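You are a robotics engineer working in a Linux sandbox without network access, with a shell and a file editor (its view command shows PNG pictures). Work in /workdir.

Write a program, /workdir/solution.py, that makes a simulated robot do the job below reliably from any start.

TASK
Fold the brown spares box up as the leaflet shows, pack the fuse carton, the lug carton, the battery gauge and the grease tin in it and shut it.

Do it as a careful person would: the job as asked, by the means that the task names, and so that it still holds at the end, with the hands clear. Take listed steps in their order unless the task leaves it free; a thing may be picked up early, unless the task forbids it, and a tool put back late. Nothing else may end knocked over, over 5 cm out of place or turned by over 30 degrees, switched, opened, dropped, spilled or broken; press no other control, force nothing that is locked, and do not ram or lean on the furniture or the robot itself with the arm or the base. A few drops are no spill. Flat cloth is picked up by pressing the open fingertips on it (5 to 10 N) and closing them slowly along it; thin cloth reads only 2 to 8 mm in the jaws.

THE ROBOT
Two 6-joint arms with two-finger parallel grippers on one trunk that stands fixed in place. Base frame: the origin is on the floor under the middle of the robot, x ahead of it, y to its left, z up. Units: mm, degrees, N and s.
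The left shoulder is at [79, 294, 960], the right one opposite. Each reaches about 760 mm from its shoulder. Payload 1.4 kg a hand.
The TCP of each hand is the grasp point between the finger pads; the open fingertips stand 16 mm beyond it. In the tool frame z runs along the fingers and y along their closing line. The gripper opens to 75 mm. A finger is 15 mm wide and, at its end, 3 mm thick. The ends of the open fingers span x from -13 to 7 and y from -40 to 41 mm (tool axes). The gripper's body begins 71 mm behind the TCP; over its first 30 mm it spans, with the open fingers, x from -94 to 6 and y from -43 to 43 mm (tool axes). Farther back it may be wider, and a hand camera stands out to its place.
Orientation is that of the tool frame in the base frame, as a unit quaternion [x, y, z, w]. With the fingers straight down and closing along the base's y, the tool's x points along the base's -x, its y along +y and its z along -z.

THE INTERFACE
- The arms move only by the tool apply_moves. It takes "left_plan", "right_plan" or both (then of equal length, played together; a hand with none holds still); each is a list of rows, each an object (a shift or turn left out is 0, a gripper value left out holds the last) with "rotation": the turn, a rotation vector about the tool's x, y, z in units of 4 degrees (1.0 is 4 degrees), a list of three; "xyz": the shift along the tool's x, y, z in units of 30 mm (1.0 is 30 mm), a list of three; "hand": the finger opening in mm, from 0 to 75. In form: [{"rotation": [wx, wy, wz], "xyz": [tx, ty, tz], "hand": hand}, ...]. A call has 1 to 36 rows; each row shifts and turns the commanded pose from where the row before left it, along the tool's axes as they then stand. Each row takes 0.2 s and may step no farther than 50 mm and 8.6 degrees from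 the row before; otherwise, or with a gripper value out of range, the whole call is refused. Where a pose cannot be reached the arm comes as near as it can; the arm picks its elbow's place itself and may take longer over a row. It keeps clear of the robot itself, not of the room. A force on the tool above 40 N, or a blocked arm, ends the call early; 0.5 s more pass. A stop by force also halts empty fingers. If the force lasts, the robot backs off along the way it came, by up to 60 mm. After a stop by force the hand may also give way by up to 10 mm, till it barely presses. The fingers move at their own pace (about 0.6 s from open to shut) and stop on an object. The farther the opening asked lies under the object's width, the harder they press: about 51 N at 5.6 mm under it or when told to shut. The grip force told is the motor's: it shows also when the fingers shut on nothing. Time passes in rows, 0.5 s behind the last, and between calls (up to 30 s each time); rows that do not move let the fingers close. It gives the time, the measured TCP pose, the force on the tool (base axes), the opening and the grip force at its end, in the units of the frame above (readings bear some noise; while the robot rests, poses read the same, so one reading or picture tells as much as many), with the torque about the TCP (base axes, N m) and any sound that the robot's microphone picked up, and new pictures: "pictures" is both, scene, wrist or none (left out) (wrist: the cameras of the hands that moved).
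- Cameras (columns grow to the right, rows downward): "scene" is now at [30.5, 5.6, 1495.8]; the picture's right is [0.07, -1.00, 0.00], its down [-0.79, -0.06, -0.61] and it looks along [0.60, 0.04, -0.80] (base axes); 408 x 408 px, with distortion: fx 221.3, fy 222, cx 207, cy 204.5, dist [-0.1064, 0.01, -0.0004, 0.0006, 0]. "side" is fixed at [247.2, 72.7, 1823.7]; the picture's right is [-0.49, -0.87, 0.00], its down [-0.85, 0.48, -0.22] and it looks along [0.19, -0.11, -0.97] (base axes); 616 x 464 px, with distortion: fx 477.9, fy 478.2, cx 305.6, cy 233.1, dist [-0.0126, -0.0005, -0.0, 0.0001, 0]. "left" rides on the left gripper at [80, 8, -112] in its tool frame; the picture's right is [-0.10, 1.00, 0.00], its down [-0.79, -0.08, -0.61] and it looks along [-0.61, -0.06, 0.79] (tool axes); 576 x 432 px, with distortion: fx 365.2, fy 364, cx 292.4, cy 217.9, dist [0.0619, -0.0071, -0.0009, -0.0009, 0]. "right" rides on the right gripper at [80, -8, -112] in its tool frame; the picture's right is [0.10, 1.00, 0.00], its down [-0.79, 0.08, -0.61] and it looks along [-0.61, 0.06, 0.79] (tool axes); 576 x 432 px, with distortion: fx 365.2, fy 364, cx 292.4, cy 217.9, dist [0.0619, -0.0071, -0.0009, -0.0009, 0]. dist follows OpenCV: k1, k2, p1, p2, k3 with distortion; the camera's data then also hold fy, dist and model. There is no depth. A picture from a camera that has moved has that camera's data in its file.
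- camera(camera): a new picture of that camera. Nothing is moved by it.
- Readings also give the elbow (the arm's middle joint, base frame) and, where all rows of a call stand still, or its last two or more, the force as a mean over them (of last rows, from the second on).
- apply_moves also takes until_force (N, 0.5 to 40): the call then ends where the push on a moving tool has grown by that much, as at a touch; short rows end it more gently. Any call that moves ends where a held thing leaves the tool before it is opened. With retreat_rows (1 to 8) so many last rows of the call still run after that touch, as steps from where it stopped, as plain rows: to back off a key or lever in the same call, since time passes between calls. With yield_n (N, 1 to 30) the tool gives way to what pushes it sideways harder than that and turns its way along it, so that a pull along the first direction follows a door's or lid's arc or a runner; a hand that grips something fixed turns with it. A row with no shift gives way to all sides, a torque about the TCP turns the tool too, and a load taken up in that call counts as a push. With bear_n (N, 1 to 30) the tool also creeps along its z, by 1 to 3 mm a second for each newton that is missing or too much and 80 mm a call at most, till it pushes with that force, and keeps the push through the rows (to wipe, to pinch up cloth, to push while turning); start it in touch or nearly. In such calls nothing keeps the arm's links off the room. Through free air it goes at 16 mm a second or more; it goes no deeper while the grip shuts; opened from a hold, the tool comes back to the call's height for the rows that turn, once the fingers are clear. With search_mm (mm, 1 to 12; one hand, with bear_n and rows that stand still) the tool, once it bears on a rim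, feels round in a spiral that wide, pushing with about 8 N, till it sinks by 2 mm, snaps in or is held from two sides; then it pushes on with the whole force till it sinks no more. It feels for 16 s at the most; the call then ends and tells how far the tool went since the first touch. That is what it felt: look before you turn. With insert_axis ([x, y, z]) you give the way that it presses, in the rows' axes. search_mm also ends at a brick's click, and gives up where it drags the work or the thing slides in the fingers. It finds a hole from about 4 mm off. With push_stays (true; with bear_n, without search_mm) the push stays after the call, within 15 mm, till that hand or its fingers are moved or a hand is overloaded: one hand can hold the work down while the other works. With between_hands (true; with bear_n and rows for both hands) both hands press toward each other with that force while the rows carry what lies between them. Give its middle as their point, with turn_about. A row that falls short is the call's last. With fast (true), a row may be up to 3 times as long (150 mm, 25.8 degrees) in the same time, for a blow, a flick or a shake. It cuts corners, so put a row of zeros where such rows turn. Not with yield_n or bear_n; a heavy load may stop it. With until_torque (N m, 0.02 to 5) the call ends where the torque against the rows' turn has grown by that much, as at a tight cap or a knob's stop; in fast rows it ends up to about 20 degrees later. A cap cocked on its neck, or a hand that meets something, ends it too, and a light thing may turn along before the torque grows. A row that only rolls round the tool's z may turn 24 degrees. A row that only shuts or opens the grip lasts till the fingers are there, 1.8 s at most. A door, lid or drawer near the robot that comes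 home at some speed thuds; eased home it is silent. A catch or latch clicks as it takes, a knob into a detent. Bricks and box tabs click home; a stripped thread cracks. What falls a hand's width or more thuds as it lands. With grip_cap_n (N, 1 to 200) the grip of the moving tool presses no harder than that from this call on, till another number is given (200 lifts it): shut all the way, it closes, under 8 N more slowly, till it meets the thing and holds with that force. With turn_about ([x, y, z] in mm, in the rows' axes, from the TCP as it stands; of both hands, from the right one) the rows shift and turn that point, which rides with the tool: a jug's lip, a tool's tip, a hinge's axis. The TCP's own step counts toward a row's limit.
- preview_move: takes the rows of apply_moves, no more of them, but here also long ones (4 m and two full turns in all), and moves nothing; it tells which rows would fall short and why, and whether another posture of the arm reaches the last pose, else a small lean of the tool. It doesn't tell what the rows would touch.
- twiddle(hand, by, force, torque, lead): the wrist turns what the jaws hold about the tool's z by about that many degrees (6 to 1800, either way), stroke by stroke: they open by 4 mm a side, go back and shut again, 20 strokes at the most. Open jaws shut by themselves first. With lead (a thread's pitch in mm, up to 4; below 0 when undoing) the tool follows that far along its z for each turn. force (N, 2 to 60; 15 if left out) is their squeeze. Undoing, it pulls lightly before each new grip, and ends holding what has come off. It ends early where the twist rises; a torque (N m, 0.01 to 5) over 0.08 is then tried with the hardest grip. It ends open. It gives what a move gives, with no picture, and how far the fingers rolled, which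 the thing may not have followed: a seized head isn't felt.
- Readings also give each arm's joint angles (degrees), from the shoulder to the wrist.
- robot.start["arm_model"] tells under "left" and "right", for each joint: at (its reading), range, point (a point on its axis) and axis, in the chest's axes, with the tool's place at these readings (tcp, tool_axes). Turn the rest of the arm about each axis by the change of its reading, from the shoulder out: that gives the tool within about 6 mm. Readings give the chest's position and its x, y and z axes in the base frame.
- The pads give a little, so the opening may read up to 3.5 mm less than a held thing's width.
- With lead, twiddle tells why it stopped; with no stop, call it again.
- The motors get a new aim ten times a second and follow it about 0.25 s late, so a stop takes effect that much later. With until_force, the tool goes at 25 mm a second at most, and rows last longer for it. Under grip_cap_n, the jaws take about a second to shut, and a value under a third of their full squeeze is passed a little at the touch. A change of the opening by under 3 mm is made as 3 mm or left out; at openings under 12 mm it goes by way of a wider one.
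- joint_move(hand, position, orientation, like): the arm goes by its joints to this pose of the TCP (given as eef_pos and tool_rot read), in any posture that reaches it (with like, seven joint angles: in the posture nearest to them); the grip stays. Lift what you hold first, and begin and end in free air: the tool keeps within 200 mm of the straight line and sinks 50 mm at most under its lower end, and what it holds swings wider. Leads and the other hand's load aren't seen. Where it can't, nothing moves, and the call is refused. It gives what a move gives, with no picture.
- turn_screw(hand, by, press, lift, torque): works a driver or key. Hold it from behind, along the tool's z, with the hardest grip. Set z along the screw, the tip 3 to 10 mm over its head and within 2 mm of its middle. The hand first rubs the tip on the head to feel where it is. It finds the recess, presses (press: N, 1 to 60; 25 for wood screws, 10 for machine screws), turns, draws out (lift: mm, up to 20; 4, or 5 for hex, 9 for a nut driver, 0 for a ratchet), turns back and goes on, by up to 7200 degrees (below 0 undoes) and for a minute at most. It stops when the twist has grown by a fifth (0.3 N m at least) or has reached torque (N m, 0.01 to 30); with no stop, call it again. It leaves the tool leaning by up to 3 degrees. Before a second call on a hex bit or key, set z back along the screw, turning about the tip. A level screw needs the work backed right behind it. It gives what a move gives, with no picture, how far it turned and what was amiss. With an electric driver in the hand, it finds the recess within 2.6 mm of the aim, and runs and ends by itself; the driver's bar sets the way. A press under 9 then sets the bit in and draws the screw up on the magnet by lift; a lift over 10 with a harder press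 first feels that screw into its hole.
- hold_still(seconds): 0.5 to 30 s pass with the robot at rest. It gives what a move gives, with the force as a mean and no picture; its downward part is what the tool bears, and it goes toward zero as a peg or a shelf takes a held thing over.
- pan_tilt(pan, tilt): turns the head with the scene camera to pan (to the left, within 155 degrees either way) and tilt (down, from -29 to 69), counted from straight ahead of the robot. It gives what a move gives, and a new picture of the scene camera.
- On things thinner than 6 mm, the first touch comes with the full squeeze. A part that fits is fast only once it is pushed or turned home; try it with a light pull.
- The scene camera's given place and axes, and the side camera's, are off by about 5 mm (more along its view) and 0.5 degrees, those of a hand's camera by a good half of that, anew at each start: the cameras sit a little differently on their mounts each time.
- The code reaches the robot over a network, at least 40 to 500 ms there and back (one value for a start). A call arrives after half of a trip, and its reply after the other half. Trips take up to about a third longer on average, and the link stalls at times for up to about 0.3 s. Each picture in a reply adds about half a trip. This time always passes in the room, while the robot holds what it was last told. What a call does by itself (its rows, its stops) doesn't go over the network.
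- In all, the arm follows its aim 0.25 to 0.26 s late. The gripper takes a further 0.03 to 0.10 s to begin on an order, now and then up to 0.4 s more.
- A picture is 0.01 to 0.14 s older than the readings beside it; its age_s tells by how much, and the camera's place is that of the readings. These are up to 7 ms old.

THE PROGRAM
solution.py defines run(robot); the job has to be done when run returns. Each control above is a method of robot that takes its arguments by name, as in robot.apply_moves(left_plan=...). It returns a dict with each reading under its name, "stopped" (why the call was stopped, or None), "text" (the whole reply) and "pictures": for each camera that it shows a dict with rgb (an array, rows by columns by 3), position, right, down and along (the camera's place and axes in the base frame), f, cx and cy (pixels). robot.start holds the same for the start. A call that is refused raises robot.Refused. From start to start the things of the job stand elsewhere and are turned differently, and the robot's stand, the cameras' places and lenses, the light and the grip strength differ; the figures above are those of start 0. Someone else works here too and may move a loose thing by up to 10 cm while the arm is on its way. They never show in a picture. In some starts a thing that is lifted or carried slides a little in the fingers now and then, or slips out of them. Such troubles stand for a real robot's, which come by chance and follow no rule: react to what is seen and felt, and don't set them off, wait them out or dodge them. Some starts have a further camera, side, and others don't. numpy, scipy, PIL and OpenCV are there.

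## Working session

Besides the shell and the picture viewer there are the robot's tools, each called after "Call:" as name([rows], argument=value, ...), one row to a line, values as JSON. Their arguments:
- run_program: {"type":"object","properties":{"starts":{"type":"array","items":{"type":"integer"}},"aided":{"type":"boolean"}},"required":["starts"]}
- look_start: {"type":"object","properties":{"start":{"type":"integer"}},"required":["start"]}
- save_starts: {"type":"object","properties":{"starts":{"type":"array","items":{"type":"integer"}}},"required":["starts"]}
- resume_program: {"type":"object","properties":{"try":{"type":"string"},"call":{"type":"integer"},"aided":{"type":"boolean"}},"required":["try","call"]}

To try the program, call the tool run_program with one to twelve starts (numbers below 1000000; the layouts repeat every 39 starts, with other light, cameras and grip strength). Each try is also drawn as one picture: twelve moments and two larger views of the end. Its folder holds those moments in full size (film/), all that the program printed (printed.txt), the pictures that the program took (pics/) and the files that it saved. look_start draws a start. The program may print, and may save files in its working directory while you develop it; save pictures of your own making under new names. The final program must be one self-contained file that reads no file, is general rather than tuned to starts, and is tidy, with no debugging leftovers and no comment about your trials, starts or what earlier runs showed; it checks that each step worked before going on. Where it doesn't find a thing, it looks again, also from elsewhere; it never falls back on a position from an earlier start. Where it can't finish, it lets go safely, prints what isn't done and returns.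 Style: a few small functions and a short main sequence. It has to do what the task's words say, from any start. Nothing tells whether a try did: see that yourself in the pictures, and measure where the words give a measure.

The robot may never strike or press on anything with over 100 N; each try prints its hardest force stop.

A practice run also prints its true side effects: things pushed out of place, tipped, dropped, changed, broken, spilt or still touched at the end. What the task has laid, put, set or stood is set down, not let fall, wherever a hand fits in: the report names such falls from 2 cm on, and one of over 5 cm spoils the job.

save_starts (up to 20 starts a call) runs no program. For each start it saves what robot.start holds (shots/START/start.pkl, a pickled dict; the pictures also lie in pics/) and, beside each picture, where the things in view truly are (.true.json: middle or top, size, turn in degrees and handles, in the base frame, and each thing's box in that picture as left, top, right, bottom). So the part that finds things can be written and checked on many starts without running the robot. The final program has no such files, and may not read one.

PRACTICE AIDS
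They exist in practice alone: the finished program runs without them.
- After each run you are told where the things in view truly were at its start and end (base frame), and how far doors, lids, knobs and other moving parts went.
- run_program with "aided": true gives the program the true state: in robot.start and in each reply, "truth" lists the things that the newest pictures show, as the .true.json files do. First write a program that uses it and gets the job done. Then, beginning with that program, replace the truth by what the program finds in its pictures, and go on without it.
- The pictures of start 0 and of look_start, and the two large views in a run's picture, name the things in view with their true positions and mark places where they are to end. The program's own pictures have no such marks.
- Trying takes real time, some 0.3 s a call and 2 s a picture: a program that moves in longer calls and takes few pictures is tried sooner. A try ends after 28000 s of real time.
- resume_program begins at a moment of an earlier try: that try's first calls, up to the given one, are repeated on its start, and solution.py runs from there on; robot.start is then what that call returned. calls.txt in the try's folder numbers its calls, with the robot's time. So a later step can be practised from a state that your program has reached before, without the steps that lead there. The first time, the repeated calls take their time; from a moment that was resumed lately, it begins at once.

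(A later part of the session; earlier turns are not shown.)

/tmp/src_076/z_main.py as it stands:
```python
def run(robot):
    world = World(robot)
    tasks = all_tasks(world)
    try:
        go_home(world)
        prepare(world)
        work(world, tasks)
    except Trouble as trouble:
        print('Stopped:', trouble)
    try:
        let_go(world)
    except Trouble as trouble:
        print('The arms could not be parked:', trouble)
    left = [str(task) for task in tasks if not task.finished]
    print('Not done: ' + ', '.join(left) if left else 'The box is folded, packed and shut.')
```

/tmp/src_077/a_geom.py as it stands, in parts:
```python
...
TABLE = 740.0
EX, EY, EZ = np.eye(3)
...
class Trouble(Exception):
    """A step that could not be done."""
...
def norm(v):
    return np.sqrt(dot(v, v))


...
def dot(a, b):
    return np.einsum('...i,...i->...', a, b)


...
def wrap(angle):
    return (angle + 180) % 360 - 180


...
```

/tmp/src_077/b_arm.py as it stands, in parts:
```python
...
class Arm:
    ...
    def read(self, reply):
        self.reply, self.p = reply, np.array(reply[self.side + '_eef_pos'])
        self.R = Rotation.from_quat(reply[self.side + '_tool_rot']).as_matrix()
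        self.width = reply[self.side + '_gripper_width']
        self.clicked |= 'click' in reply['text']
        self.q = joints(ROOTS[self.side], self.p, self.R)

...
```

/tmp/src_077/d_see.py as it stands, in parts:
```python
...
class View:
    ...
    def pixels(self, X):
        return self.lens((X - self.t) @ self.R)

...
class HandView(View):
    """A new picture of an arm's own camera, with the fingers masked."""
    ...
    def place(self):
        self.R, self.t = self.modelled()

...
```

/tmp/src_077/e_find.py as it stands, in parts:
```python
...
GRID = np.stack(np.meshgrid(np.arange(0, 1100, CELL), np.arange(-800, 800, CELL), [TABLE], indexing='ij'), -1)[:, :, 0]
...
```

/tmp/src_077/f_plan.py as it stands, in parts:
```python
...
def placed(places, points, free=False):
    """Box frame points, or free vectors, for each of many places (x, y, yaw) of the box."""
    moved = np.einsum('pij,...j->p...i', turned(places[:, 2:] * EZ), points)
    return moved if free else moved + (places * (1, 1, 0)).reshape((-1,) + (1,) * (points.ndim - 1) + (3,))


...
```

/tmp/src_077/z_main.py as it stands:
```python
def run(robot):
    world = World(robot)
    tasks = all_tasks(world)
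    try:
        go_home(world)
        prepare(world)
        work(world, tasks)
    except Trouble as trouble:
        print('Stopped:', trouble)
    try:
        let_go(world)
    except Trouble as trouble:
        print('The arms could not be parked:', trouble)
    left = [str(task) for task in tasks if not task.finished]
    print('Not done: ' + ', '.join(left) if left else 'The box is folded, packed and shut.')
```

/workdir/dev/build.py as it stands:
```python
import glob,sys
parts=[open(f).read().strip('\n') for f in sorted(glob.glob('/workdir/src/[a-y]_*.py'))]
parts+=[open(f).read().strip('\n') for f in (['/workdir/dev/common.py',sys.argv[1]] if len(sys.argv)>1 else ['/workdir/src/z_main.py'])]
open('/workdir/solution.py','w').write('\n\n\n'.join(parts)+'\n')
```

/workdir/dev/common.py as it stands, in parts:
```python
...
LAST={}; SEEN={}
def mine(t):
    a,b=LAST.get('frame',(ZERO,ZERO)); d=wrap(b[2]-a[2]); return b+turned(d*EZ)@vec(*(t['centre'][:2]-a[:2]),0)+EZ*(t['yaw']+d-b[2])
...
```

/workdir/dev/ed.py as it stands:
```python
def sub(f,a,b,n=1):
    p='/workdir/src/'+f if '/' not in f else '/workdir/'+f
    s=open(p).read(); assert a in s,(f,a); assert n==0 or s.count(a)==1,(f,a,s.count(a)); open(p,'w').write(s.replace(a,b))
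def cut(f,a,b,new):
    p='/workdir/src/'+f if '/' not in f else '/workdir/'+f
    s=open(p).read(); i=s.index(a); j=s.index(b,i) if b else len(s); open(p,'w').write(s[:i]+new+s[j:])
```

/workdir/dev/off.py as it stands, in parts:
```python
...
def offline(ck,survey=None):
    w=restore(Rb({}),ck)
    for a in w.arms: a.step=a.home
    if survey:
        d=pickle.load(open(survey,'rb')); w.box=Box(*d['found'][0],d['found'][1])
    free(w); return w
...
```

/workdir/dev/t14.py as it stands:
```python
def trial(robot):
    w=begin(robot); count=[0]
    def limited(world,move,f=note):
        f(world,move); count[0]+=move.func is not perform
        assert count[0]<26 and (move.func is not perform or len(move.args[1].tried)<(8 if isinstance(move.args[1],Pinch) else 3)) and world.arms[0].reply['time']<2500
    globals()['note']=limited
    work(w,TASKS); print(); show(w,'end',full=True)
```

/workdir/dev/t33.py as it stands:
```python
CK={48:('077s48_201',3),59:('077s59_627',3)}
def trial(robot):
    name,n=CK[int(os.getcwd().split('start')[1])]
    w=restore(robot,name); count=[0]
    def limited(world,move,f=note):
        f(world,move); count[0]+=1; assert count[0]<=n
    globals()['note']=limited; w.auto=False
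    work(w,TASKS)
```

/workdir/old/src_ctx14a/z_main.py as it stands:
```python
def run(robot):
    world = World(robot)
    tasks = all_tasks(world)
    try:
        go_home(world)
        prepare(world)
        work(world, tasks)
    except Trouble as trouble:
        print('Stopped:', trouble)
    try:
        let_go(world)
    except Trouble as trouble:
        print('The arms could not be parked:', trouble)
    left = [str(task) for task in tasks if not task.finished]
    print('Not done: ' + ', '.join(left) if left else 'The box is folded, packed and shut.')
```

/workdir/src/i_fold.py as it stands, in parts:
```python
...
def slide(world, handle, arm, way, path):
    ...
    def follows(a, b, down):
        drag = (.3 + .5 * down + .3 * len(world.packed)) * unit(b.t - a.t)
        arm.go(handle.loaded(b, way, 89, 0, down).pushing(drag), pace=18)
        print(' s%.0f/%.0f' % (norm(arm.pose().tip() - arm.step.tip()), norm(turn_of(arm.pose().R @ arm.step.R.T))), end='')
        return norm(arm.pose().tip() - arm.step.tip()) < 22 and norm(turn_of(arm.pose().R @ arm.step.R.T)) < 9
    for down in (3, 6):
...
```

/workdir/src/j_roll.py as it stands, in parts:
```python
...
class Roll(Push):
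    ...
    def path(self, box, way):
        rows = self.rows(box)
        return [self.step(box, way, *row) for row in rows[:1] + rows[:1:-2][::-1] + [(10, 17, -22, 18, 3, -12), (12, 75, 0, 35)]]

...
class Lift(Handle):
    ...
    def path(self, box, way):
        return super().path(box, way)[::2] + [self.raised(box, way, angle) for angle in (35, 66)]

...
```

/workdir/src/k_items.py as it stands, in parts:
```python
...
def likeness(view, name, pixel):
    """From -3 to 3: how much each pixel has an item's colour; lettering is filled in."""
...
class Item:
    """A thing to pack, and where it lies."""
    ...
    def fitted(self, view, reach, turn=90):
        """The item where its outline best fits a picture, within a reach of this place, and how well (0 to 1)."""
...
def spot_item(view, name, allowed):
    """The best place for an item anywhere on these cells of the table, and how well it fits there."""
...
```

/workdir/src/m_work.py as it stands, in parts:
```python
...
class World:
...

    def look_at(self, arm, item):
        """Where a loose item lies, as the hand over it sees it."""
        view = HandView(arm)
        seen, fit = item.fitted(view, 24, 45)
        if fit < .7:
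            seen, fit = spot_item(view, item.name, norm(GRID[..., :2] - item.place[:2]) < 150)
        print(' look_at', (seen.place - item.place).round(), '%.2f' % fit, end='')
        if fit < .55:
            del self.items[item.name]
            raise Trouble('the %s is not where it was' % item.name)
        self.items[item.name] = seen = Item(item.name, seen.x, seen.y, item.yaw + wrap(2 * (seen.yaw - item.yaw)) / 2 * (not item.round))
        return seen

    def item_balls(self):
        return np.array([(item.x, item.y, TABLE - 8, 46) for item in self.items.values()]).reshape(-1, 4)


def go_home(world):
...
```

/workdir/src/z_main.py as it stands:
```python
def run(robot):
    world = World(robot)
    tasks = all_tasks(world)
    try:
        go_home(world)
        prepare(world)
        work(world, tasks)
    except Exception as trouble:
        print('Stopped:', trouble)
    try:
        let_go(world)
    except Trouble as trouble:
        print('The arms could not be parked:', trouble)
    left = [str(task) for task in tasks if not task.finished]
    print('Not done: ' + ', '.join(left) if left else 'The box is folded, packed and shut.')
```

Call:
resume_program(try="077_start48", call=201, aided=true)

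```text
start 48: the program ran to its end; ended at 614 s after 78 calls; force stops 0; side effects: none; picture: runs/084_start48/film.png
truly, at the start (base frame, mm): brown spares box middle [408.0, 29.0, 741.0], turned -13.0 degrees; fuse carton middle [533.0, 390.0, 749.0], turned -64.0 degrees; brown spares box inside top [409.0, 31.0, 743.0], turned -13.0 degrees; lug carton middle [343.0, 433.0, 750.0], turned -126.0 degrees; battery gauge middle [345.0, -242.0, 750.0], turned 178.0 degrees; grease tin middle [457.0, -271.0, 749.0], turned -176.0 degrees; brown spares box inner wall middle [375.0, -122.0, 741.0], turned to 0.0 degrees (shut 90.0, open 0.0); brown spares box wall top middle [380.0, -96.0, 741.0], turned to -0.0 degrees (shut 90.0, open 0.0); brown spares box left front ear middle [268.0, -45.0, 741.0], turned to -0.0 degrees (shut 90.0, open 0.0); brown spares box front wall middle [386.0, -69.0, 741.0], turned to -0.0 degrees (shut 90.0, open 0.0); brown spares box left back ear middle [312.0, 153.0, 741.0], turned to 0.0 degrees (shut 90.0, open 0.0); brown spares box left lid wing middle [344.0, 247.0, 741.0], turned to 0.0 degrees (shut 90.0, open 0.0); brown spares box left side middle [290.0, 55.0, 741.0], turned to 0.0 degrees (shut 90.0, open 0.0); brown spares box back wall middle [430.0, 127.0, 741.0], turned to -0.0 degrees (shut 90.0, open 0.0); brown spares box right front ear middle [504.0, -97.0, 741.0], turned to -0.0 degrees (shut 90.0, open 0.0); brown spares box lid middle [451.0, 221.0, 741.0], turned to 0.0 degrees (shut 90.0, open 0.0)
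truly, at the end (base frame, mm): brown spares box middle [382.0, 91.0, 742.0], turned -167.0 degrees; fuse carton middle [533.0, 390.0, 749.0], turned -64.0 degrees; brown spares box inside top [382.0, 90.0, 743.0], turned -167.0 degrees; lug carton middle [343.0, 433.0, 750.0], turned -126.0 degrees; battery gauge middle [396.0, -517.0, 750.0], turned -180.0 degrees; grease tin middle [423.0, -389.0, 749.0], turned -176.0 degrees; brown spares box inner wall middle [348.0, 243.0, 742.0], turned to -0.0 degrees (shut 90.0, open 0.0); brown spares box wall top middle [354.0, 216.0, 742.0], turned to 0.0 degrees (shut 90.0, open 0.0); brown spares box front wall middle [360.0, 190.0, 742.0], turned to 0.7 degrees (shut 90.0, open 0.0); brown spares box right front ear middle [254.0, 165.0, 765.0], turned to -23.4 degrees (shut 90.0, open 0.0); brown spares box left front ear middle [477.0, 218.0, 742.0], turned to 0.8 degrees (shut 90.0, open 0.0); brown spares box lid flap middle [445.0, -189.0, 742.0], turned to 0.0 degrees (shut 90.0, open 0.0); brown spares box right lid wing middle [318.0, -127.0, 742.0], turned to 0.2 degrees (shut 90.0, open 0.0); brown spares box right side middle [287.0, 70.0, 766.0], turned to 89.1 degrees (shut 90.0, open 0.0); brown spares box lid middle [425.0, -100.0, 741.0], turned to 0.1 degrees (shut 90.0, open 0.0); brown spares box left side middle [499.0, 118.0, 742.0], turned to 0.2 degrees (shut 90.0, open 0.0)
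truly, parts that move: brown spares box inner wall turns from 90 (shut) to 0 (open) degrees: 0 at the start, 0 to 0 on the way, -0 at the end; brown spares box wall top turns from 90 (shut) to 0 (open) degrees: -0 at the start, -0 to -0 on the way, 0 at the end; brown spares box left front ear turns from 90 (shut) to 0 (open) degrees: -0 at the start, -0.6 to 0.8 on the way, 0.8 at the end; brown spares box front wall turns from 90 (shut) to 0 (open) degrees: -0 at the start, -0 to 0.9 on the way, 0.7 at the end; brown spares box left back ear turns from 90 (shut) to 0 (open) degrees: 0 at the start, 0 to 1.3 on the way, 1.2 at the end; brown spares box left lid wing turns from 90 (shut) to 0 (open) degrees: 0 at the start, 0 to 0.1 on the way, 0.1 at the end; brown spares box left side turns from 90 (shut) to 0 (open) degrees: 0 at the start, 0 to 0.3 on the way, 0.2 at the end; brown spares box back wall turns from 90 (shut) to 0 (open) degrees: -0 at the start, -1.1 to 3.8 on the way, -0.2 at the end
```

```bash
cd /workdir && dev/q 084 48 320 | tail -30
```

```text
 [347,-37,-12 rfe=-24 rs=62] {rbe=-23 rs=91}
204 t457 SLIDE l 1 [428 101 151.] L2,0 s14/2 s13/2 s13/2 s20/4 s35/7 s15/2 s21/4 s33/7 s20/3 [347,1,11 rbe=-24 rs=89]
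225 t498 SLIDE l 1 [406 104 167.] L1,3 s10/1 s11/1 s12/2 s11/2 s11/2 s12/2 s10/2 s11/2 s12/2 s13/2 s12/2 s12/2 s12/2 s8/1 s8/1 s20/4 s22/4 s13/2 s22/4 s15/3 [442,100,118] {rs=91}
257 t562 SLIDE r 1 [379 101 193.] L0,-2 s12/2 s16/3 s5/2 s5/1 s7/1 s7/1 s8/1 s9/2 s11/2 s12/2 [382,91,-167]
 if not advance(world, tasks):
AssertionError
```

```bash
cd /workdir && ls runs/084_start48 runs/084_start48/pics | head -60; grep -n . runs/084_start48/calls.txt | sed -n 205,228p | cut -c1-150
```

```text
runs/084_start48:
calls.txt
film
film.png
look_0204.pkl
look_0206.pkl
look_0225.pkl
look_0227.pkl
look_0257.pkl
look_0259.pkl
look_0279.pkl
pics
printed.txt
solution.py

runs/084_start48/pics:
239_right.json
239_right.png
240_scene.json
240_scene.png
241_left.json
241_left.png
242_right.json
242_right.png
244_left.json
244_left.png
262_scene.json
262_scene.png
263_left.json
263_left.png
264_right.json
264_right.png
266_left.json
266_left.png
296_scene.json
296_scene.png
297_left.json
297_left.png
298_right.json
298_right.png
300_right.json
300_right.png
319_scene.json
319_scene.png
320_left.json
320_left.png
321_right.json
321_right.png
205:205 467.6 s apply_moves
206:206 467.7 s camera
207:207 470.0 s apply_moves
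208:208 471.9 s apply_moves
209:209 473.7 s apply_moves
210:210 475.4 s apply_moves
211:211 476.9 s apply_moves
212:212 478.4 s apply_moves
213:213 479.9 s apply_moves
214:214 481.4 s apply_moves
215:215 483.3 s apply_moves
216:216 484.7 s apply_moves
217:217 486.3 s apply_moves
218:218 488.2 s apply_moves
219:219 489.5 s apply_moves
220:220 490.8 s apply_moves
221:221 492.7 s apply_moves
222:222 497.9 s apply_moves
223:223 498.1 s camera
224:224 498.4 s camera
225:225 498.7 s camera
226:226 514.8 s apply_moves
227:227 515.0 s camera
228:228 517.2 s apply_moves
```

View /workdir/runs/084_start48/film.png

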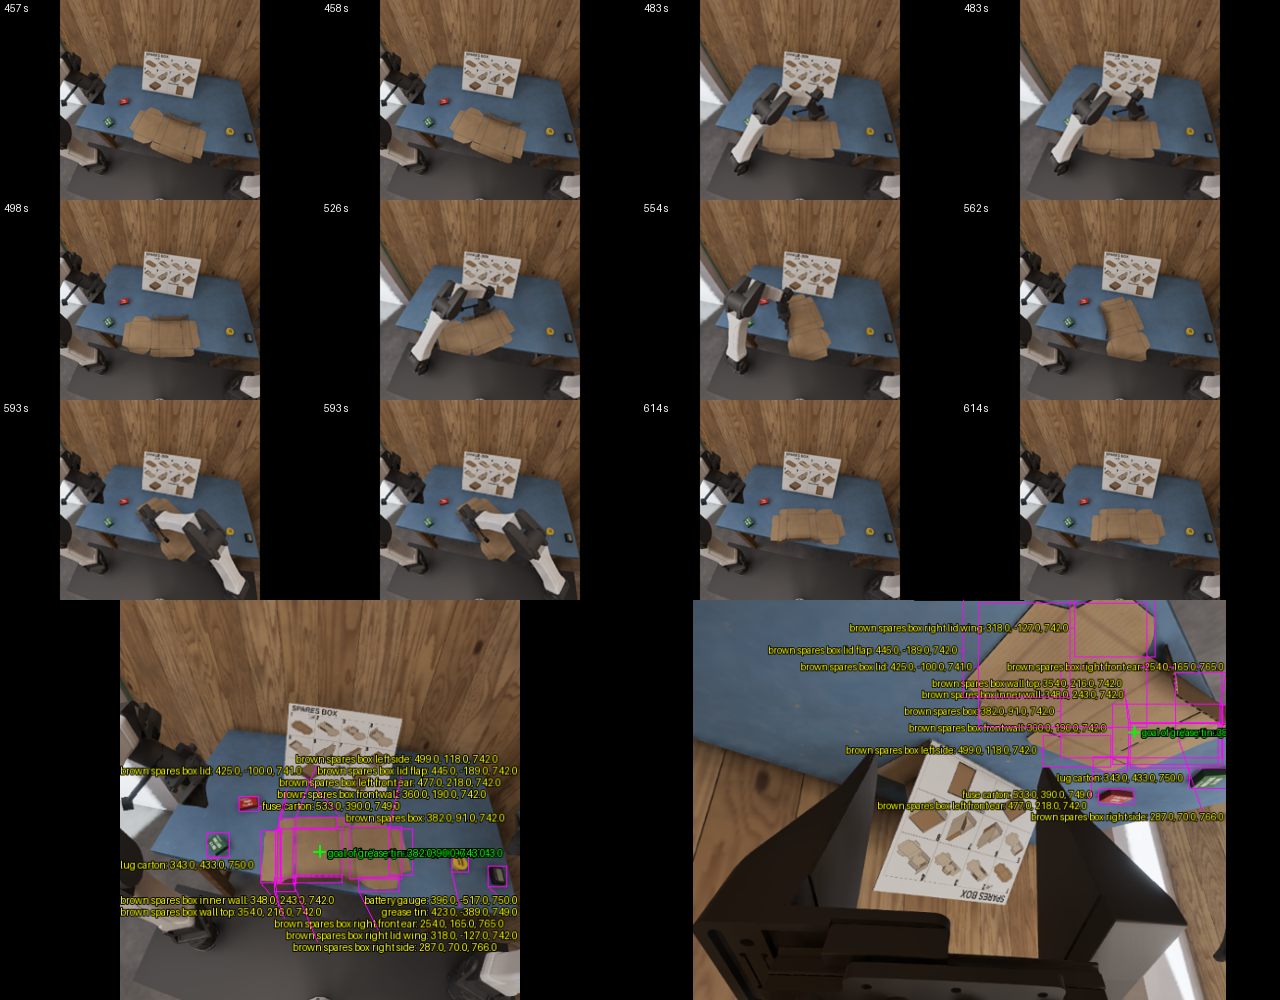

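```bash
cd /workdir && sed -i 's/arm.step.tip()) < 22 and/arm.step.tip()) < 27 and/' src/i_fold.py && python3 dev/build.py dev/t33.py; dev/q 077 59 | tail -8 | cut -c1-200
```

```text
663 t1754 ASIDE lug carton [416 512 0.] look_at [-29 -5 94.] 0.54 again: the lug carton is not where it was [] {bw=38}
672 t1770 ASIDE lug carton [416 512 0.] look_at [-27 -4 88.] 0.51 again: the lug carton is not where it was [] {bw=38}
681 t1786 ASIDE lug carton [416 512 0.] look_at [-20 6 181.] 0.50 again: the lug carton is not where it was [] {bw=38}
690 t1802 ASIDE lug carton [416 512 0.] look_at [-18 4 177.] 0.48 again: the lug carton is not where it was [] {bw=38}
699 t1817 ASIDE lug carton [416 512 0.] look_at [-18 1 180.] 0.49 again: the lug carton is not where it was [] {bw=38}
708 t1833 ASIDE lug carton [416 512 0.] look_at [-27 -5 87.] 0.52 again: the lug carton is not where it was [] {bw=38}
717 t1848 ASIDE lug carton [416 512 0.] look_at [-28 -5 87.] 0.52 again: the lug carton is not where it was [] {bw=38}
AssertionError
```

Call:
resume_program(try="077_start59", call=627, aided=true)

```text
start 59: the program ran to its end; ended at 1737 s after 31 calls; force stops 0; side effects: none; picture: runs/085_start59/film.png
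truly, at the start (base frame, mm): brown spares box middle [528.0, 100.0, 741.0], turned 157.0 degrees; fuse carton middle [377.0, 299.0, 749.0], turned -170.0 degrees; brown spares box inside top [527.0, 99.0, 743.0], turned 157.0 degrees; lug carton middle [718.0, 323.0, 750.0], turned 84.0 degrees; battery gauge middle [680.0, -226.0, 750.0], turned 56.0 degrees; grease tin middle [560.0, -322.0, 749.0], turned 140.0 degrees; brown spares box right side middle [416.0, 147.0, 741.0], turned to 0.0 degrees (shut 90.0, open 0.0); brown spares box right front ear middle [456.0, 241.0, 741.0], turned to -0.0 degrees (shut 90.0, open 0.0); brown spares box right back ear middle [378.0, 54.0, 741.0], turned to 0.0 degrees (shut 90.0, open 0.0); brown spares box front wall middle [566.0, 194.0, 741.0], turned to -0.0 degrees (shut 90.0, open 0.0); brown spares box wall top middle [577.0, 219.0, 741.0], turned to -0.0 degrees (shut 90.0, open 0.0); brown spares box right lid wing middle [349.0, -41.0, 741.0], turned to 0.0 degrees (shut 90.0, open 0.0); brown spares box back wall middle [489.0, 8.0, 741.0], turned to -0.0 degrees (shut 90.0, open 0.0); brown spares box inner wall middle [587.0, 244.0, 741.0], turned to 0.0 degrees (shut 90.0, open 0.0); brown spares box lid middle [452.0, -81.0, 741.0], turned to 0.0 degrees (shut 90.0, open 0.0); brown spares box lid flap middle [417.0, -165.0, 741.0], turned to 0.0 degrees (shut 90.0, open 0.0)
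truly, at the end (base frame, mm): brown spares box middle [440.0, -85.0, 741.0], turned 16.0 degrees; fuse carton middle [377.0, 299.0, 749.0], turned -170.0 degrees; brown spares box inside top [440.0, -83.0, 743.0], turned 16.0 degrees; lug carton middle [718.0, 323.0, 750.0], turned 84.0 degrees; battery gauge middle [420.0, -465.0, 750.0], turned 2.0 degrees; grease tin middle [521.0, -452.0, 749.0], turned 139.0 degrees; brown spares box lid flap middle [382.0, 115.0, 898.0], turned to 47.3 degrees (shut 90.0, open 0.0); brown spares box left front ear middle [396.0, -174.0, 765.0], turned to 89.6 degrees (shut 90.0, open 0.0); brown spares box wall top middle [461.0, -156.0, 790.0], turned to 84.8 degrees (shut 90.0, open 0.0); brown spares box lid middle [395.0, 70.0, 825.0], turned to 8.2 degrees (shut 90.0, open 0.0); brown spares box front wall middle [461.0, -159.0, 766.0], turned to 89.4 degrees (shut 90.0, open 0.0); brown spares box inner wall middle [459.0, -152.0, 767.0], turned to 94.3 degrees (shut 90.0, open 0.0); brown spares box right lid wing middle [486.0, 85.0, 840.0], turned to 91.3 degrees (shut 90.0, open 0.0); brown spares box left side middle [348.0, -112.0, 766.0], turned to 90.7 degrees (shut 90.0, open 0.0); brown spares box left lid wing middle [310.0, 34.0, 840.0], turned to 91.8 degrees (shut 90.0, open 0.0); brown spares box right front ear middle [525.0, -137.0, 765.0], turned to 89.6 degrees (shut 90.0, open 0.0)
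truly, parts that move: brown spares box right side turns from 90 (shut) to 0 (open) degrees: 0 at the start, 0 to 154.3 on the way, 90.5 at the end; brown spares box right front ear turns from 90 (shut) to 0 (open) degrees: -0 at the start, -49.8 to 155.3 on the way, 89.6 at the end; brown spares box right back ear turns from 90 (shut) to 0 (open) degrees: 0 at the start, -50.2 to 154.8 on the way, 90 at the end; brown spares box front wall turns from 90 (shut) to 0 (open) degrees: -0 at the start, -0.3 to 90.7 on the way, 89.4 at the end; brown spares box wall top turns from 90 (shut) to 0 (open) degrees: -0 at the start, -0 to 98.3 on the way, 84.8 at the end; brown spares box right lid wing turns from 90 (shut) to 0 (open) degrees: 0 at the start, 0 to 158.1 on the way, 91.3 at the end; brown spares box back wall turns from 90 (shut) to 0 (open) degrees: -0 at the start, -3 to 90.5 on the way, 39.6 at the end; brown spares box inner wall turns from 90 (shut) to 0 (open) degrees: 0 at the start, -0.4 to 108.4 on the way, 94.3 at the end
```

```bash
cd /workdir && dev/q 085 59 320 | tail -30
```

```text
 [440,-85,16 iw=94 wt=85 fw=89 rfe=90 lfe=90 rbe=88 lbe=88 rs=90 ls=91 bw=21 lid=8 flap=47 rw=91 lw=92] {bw=38}
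630 t1690 ASIDE lug carton [416 512 0.] look_at [-36 -3 84.] 0.50 again: the lug carton is not where it was [rbe=90] {bw=38}
640 t1707 ASIDE lug carton [416 512 0.] look_at [-36 -3 84.] 0.48 again: the lug carton is not where it was [] {bw=38}
649 t1721 ASIDE lug carton [416 512 0.] look_at [-37 -3 81.] 0.48 again: the lug carton is not where it was [] {bw=38}
 if not advance(world, tasks):
AssertionError
```

```bash
cd /workdir && ls runs/085_start59/pics | grep png | tr '\n' ' '; cat dev/mm.py
```

```text
688_right.png 689_scene.png 690_left.png 691_right.png 693_left.png 699_scene.png 700_left.png 701_right.png 703_left.png 708_scene.png 709_left.png 710_right.png 712_left.png 717_scene.png 718_left.png 719_right.png import sys,glob,cv2,numpy as np,os
# mm.py run first last cams cols [scale]  : pictures whose call number lies in the range
a=sys.argv[1:]; run=glob.glob(f'/workdir/runs/{a[0]}')[0]; fs=sorted(glob.glob(f'{run}/pics/*.png'),key=lambda f:int(os.path.basename(f).split('_')[0]))
fs=[f for f in fs if int(a[1])<=int(os.path.basename(f).split('_')[0])<=int(a[2]) and any(c in os.path.basename(f) for c in a[3].split(','))]
cols=int(a[4]); sc=float(a[5]) if len(a)>5 else 1; ims=[]
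for f in fs:
    im=cv2.imread(f)
    if len(a)>9 and ('scene' in f or 'side' in f): im=cv2.resize(im[int(a[6]):int(a[7]),int(a[8]):int(a[9])],None,fx=2.2,fy=2.2,interpolation=cv2.INTER_CUBIC)
    im=cv2.resize(im,None,fx=sc,fy=sc,interpolation=cv2.INTER_CUBIC if sc>1 else cv2.INTER_AREA); cv2.putText(im,os.path.basename(f)[:-4],(2,12),0,.45,(0,255,255),1); ims.append(im)
h=max(i.shape[0] for i in ims);w=max(i.shape[1] for i in ims)
ims=[cv2.copyMakeBorder(i,0,h-i.shape[0],0,w-i.shape[1],0) for i in ims]
while len(ims)%cols: ims.append(ims[0]*0)
cv2.imwrite('/tmp/m.png',np.vstack([np.hstack(ims[i:i+cols]) for i in range(0,len(ims),cols)])); print([os.path.basename(f) for f in fs])
```

```bash
cd /workdir && python3 dev/mm.py 085_start59 689 693 scene,left 3 0.9
```

```text
['689_scene.png', '690_left.png', '693_left.png']
```

View /tmp/m.png

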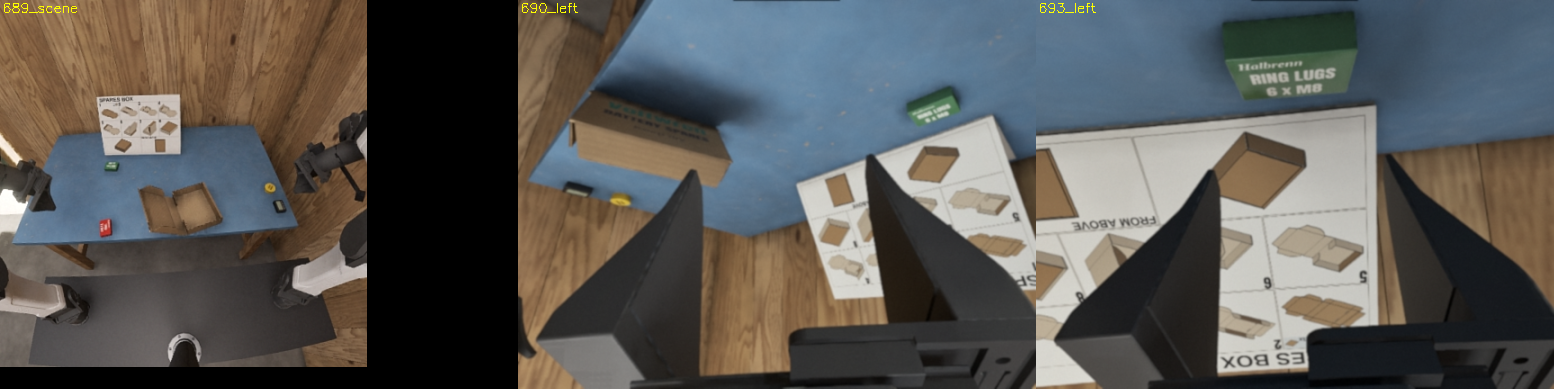

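```bash
cd /workdir && cat dev/off.py | head -40; cat runs/085_start59/pics/693_left.json | head -c 900
```

```text
exec(open('/workdir/dev/o1.py').read().split("if __name__")[0])
import glob
def offline(ck,survey=None):
    w=restore(Rb({}),ck)
    for a in w.arms: a.step=a.home
    if survey:
        d=pickle.load(open(survey,'rb')); w.box=Box(*d['found'][0],d['found'][1])
    free(w); return w
def last_survey(run): return [f for f in sorted(glob.glob('/workdir/runs/%s/look_*.pkl'%run)) if pickle.load(open(f,'rb'))['kind']=='survey'][-1]
{"position": [542.1, 328.0, 852.6], "right": [0.0673, 0.9948, 0.0762], "down": [0.0595, -0.0803, 0.995], "along": [0.996, -0.0625, -0.0646], "f": 365.2, "cx": 292.4, "cy": 217.9, "fy": 364.0, "dist": [0.0619, -0.0071, -0.0009, -0.0009, 0], "model": "radial", "age_s": 0.025}
```

```bash
cd /workdir && cat > dev/x2.py <<'EOF'
exec(open('/workdir/dev/off.py').read())
import json
w=offline('077s59_627'); arm=w.arms[0]
def load(run,n):
    pic=json.load(open(f'/workdir/runs/{run}/pics/{n}.json')); pic['rgb']=cv2.imread(f'/workdir/runs/{run}/pics/{n}.png')[...,::-1].copy(); return pic
pic=load('085_start59','693_left')
globals()['shoot']=lambda r,c:pic
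arm.width=75
v=HandView(arm); print(v.t,v.R[:,2]); it=w.items['lug carton']; print(it.place, mine(LAST['lug carton']))
im=v.rgb.copy().clip(0,255).astype(np.uint8)
for item,col in ((it,(255,0,0)),(it.fitted(v,24,45)[0],(255,255,0)),(it.fitted(v,48,45)[0],(255,0,255))):
    print(item.place,item.fitted(v,1,1)[1])
    rim,out=item.rim(); P,n=placed(item.place[None],rim)[0]+TABLE*EZ,placed(item.place[None],out,True)[0]; P[:,2]+=20*(dot(v.t-P,n)<0)
    for u in v.pixels(P): cv2.circle(im,tuple(u.round().astype(int)),1,col,-1)
like=likeness(v,'lug carton',.5)
cv2.imwrite('/tmp/m.png',cv2.resize(np.hstack([im[:200,150:450,::-1],np.dstack([np.nan_to_num((like[:200,150:450]+3)*42).astype(np.uint8)]*3)]),None,fx=2,fy=2))
EOF
OMP_NUM_THREADS=1 python3 dev/x2.py
```

```text
Traceback (most recent call last):
  File "/workdir/dev/x2.py", line 1, in <module>
    exec(open('/workdir/dev/off.py').read())
    ~~~~^^^^^^^^^^^^^^^^^^^^^^^^^^^^^^^^^^^^
  File "<string>", line 1, in <module>
  File "<string>", line 2, in <module>
FileNotFoundError: [Errno 2] No such file or directory: 'S.py'
```

View /tmp/m.png

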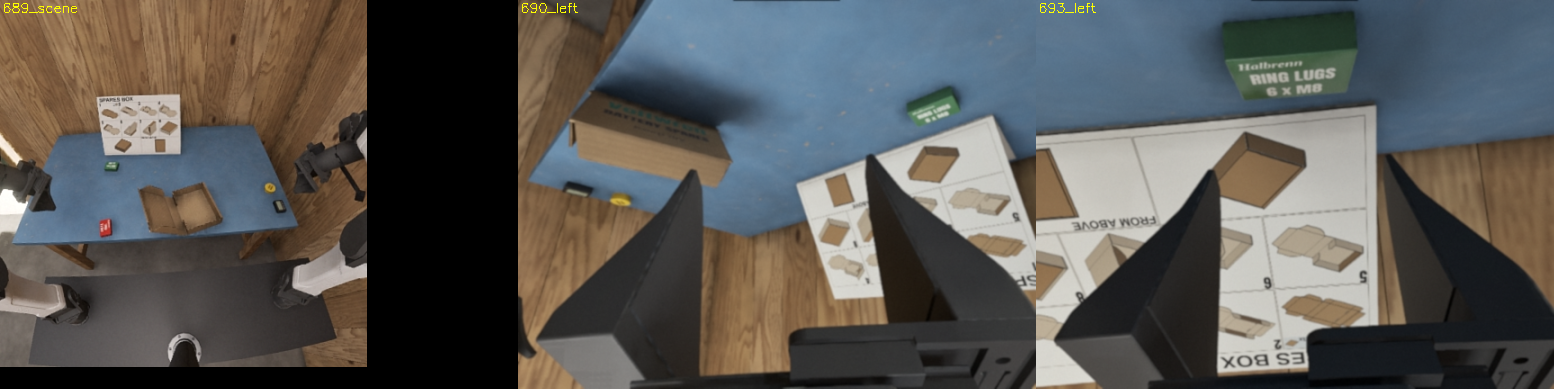

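```bash
cd /workdir/dev && OMP_NUM_THREADS=1 python3 x2.py
```

```text
[541.8 345.6 836.8] [ 1.  -0.1 -0.1]
[719.8 330.5 -93.9] [714.4 328.4  84.1]
[719.8 330.5 -93.9] -0.05367249260900568
[691.8 331.6 -97.9] 0.42218117597221866
[691.9 331.6 -97.9] 0.42215673234750295
```

View /tmp/m.png

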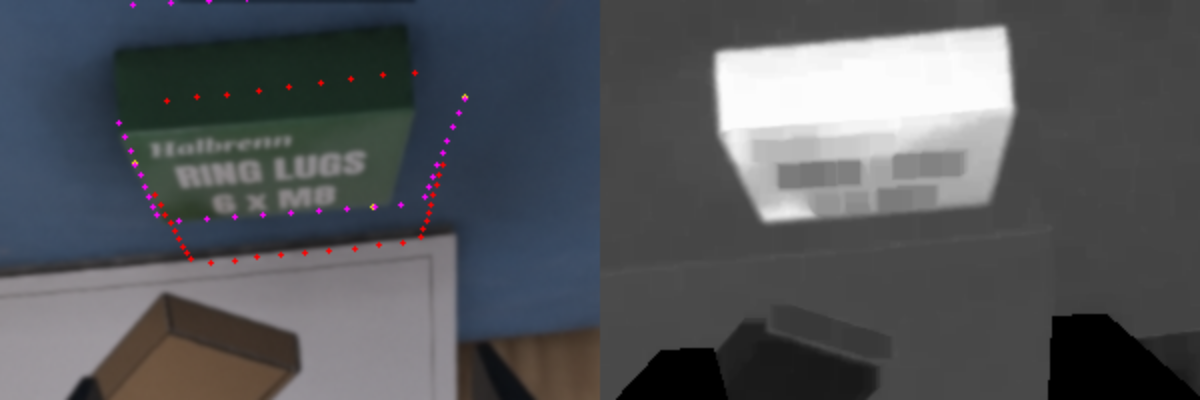

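```bash
cd /workdir && cat > /tmp/e3.py <<'EOF'
import sys; sys.path.insert(0,'/workdir/dev')
from ed import *
cut('m_work.py','''    def look_at(self, arm, item):''','''    def item_balls(self):''','''    def look_at(self, arm, item):
        """Where a loose item lies, as the hand over it sees it; an arm at full stretch may misjudge its own height."""
        view = HandView(arm)
        seen, fit = item.fitted(view, 24, 45)
        if fit < .7:
            options = [Item(item.name, *item.place, TABLE + dz).fitted(view, 24, 45) for dz in (-4, 4, -8, 8, -12, 12)]
            options += [(seen, fit), spot_item(view, item.name, norm(GRID[..., :2] - item.place[:2]) < 150)]
            seen, fit = max(options, key=lambda option: option[1] - .015 * abs(option[0].floor - TABLE))
        print(' look_at', (seen.place - item.place).round(), seen.floor, '%.2f' % fit, end='')
        if fit < .55:
            del self.items[item.name]
            raise Trouble('the %s is not where it was' % item.name)
        place = seen.x, seen.y, item.yaw + wrap(2 * (seen.yaw - item.yaw)) / 2 * (not item.round)
        self.items[item.name] = Item(item.name, *place)
        return Item(item.name, *place, seen.floor)

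''')
EOF
python3 /tmp/e3.py; cat >> dev/x2.py <<'EOF'
for dz in (0,-4,4,-8,8,-12,12,-16):
    s,f=Item(it.name,*it.place,TABLE+dz).fitted(v,24,45); print(dz,s.place,round(f,2))
EOF
cd dev && OMP_NUM_THREADS=1 python3 x2.py; cd ..; python3 dev/build.py dev/t33.py
```

```text
[541.8 345.6 836.8] [ 1.  -0.1 -0.1]
[719.8 330.5 -93.9] [714.4 328.4  84.1]
[719.8 330.5 -93.9] -0.05367249260900568
[691.8 331.6 -97.9] 0.42218117597221866
[691.9 331.6 -97.9] 0.42215673234750295
0 [691.8 331.6 -97.9] 0.42
-4 [704.6 327.5 -83.4] 0.35
4 [695.8 320.9 -94.9] 0.23
-8 [712.3 324.7 -96.3] 0.56
8 [692.3 333.9 -95.4] 0.19
-12 [718.7 323.9 -96.4] 0.93
12 [ 689.9  329.7 -108.9] 0.17
-16 [726.2 323.3 -96.4] 0.79
```

Call:
resume_program(try="077_start59", call=627, aided=true)

```text
start 59: the program ran to its end; ended at 1823 s after 58 calls; force stops 0; side effects: none; picture: runs/086_start59/film.png
truly, at the start (base frame, mm): brown spares box middle [528.0, 100.0, 741.0], turned 157.0 degrees; fuse carton middle [377.0, 299.0, 749.0], turned -170.0 degrees; brown spares box inside top [527.0, 99.0, 743.0], turned 157.0 degrees; lug carton middle [718.0, 323.0, 750.0], turned 84.0 degrees; battery gauge middle [680.0, -226.0, 750.0], turned 56.0 degrees; grease tin middle [560.0, -322.0, 749.0], turned 140.0 degrees; brown spares box right side middle [416.0, 147.0, 741.0], turned to 0.0 degrees (shut 90.0, open 0.0); brown spares box right front ear middle [456.0, 241.0, 741.0], turned to -0.0 degrees (shut 90.0, open 0.0); brown spares box right back ear middle [378.0, 54.0, 741.0], turned to 0.0 degrees (shut 90.0, open 0.0); brown spares box front wall middle [566.0, 194.0, 741.0], turned to -0.0 degrees (shut 90.0, open 0.0); brown spares box wall top middle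 [577.0, 219.0, 741.0], turned to -0.0 degrees (shut 90.0, open 0.0); brown spares box right lid wing middle [349.0, -41.0, 741.0], turned to 0.0 degrees (shut 90.0, open 0.0); brown spares box back wall middle [489.0, 8.0, 741.0], turned to -0.0 degrees (shut 90.0, open 0.0); brown spares box inner wall middle [587.0, 244.0, 741.0], turned to 0.0 degrees (shut 90.0, open 0.0); brown spares box lid middle [452.0, -81.0, 741.0], turned to 0.0 degrees (shut 90.0, open 0.0); brown spares box lid flap middle [417.0, -165.0, 741.0], turned to 0.0 degrees (shut 90.0, open 0.0)
truly, at the end (base frame, mm): brown spares box middle [428.0, 12.0, 741.0], turned 16.0 degrees; fuse carton middle [382.0, 28.0, 752.0], turned 105.0 degrees; brown spares box inside top [427.0, 14.0, 743.0], turned 16.0 degrees; lug carton middle [414.0, 493.0, 750.0], turned -180.0 degrees; battery gauge middle [420.0, -465.0, 750.0], turned 2.0 degrees; grease tin middle [521.0, -452.0, 749.0], turned 139.0 degrees; brown spares box lid flap middle [370.0, 218.0, 893.0], turned to 47.2 degrees (shut 90.0, open 0.0); brown spares box lid middle [384.0, 171.0, 822.0], turned to 7.8 degrees (shut 90.0, open 0.0); brown spares box right lid wing middle [475.0, 185.0, 837.0], turned to 91.3 degrees (shut 90.0, open 0.0); brown spares box left lid wing middle [299.0, 136.0, 837.0], turned to 91.8 degrees (shut 90.0, open 0.0); brown spares box back wall middle [402.0, 104.0, 756.0], turned to 37.8 degrees (shut 90.0, open 0.0); brown spares box right back ear middle [475.0, 101.0, 765.0], turned to 90.0 degrees (shut 90.0, open 0.0); brown spares box left back ear middle [341.0, 64.0, 766.0], turned to 90.0 degrees (shut 90.0, open 0.0); brown spares box left front ear middle [383.0, -77.0, 766.0], turned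 to 89.6 degrees (shut 90.0, open 0.0); brown spares box wall top middle [448.0, -59.0, 790.0], turned to 84.8 degrees (shut 90.0, open 0.0); brown spares box front wall middle [449.0, -62.0, 766.0], turned to 89.4 degrees (shut 90.0, open 0.0)
truly, parts that move: brown spares box right side turns from 90 (shut) to 0 (open) degrees: 0 at the start, 0 to 90.5 on the way, 90.5 at the end; brown spares box right front ear turns from 90 (shut) to 0 (open) degrees: -0 at the start, -0 to -0 on the way, -0 at the end; brown spares box right back ear turns from 90 (shut) to 0 (open) degrees: 0 at the start, 0 to 90 on the way, 90 at the end; brown spares box front wall turns from 90 (shut) to 0 (open) degrees: -0 at the start, -0 to 89.4 on the way, 89.4 at the end; brown spares box wall top turns from 90 (shut) to 0 (open) degrees: -0 at the start, -0 to 84.8 on the way, 84.8 at the end; brown spares box right lid wing turns from 90 (shut) to 0 (open) degrees: 0 at the start, 0 to 91.3 on the way, 91.3 at the end; brown spares box back wall turns from 90 (shut) to 0 (open) degrees: -0 at the start, -0 to 39.6 on the way, 37.8 at the end; brown spares box inner wall turns from 90 (shut) to 0 (open) degrees: 0 at the start, 0 to 94.3 on the way, 94.3 at the end
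```

```bash
cd /workdir && dev/q 086 59 320 | tail -30
```

```text
 [440,-85,16 iw=94 wt=85 fw=89 rfe=90 lfe=90 rbe=88 lbe=88 rs=90 ls=91 bw=21 lid=8 flap=47 rw=91 lw=92] {bw=38}
630 t1690 ASIDE lug carton [416 512 0.] look_at [ 2 -2 -3.] 728.0 0.91 v-1 [rbe=90] {bw=38}
646 t1733 SLIDE r -1 [428 21 16.] L2,-1 s3/0 s4/1 s3/1 s4/1 s3/1 [428,13,16 lbe=90 bw=38]
663 t1776 packing the fuse carton l [180 0] look_at [-2 -2 1.] 740.0 0.99 L1,0 v-2 v-1 v3 packed [-2 -6 0.] 0.96 []
 if not advance(world, tasks):
AssertionError
```

```bash
cd /workdir && sed -i 's/<2500/<3000/; s/count\[0\]<26/count[0]<32/' dev/t14.py && python3 dev/build.py dev/t14.py
```

```text
(no output)
```

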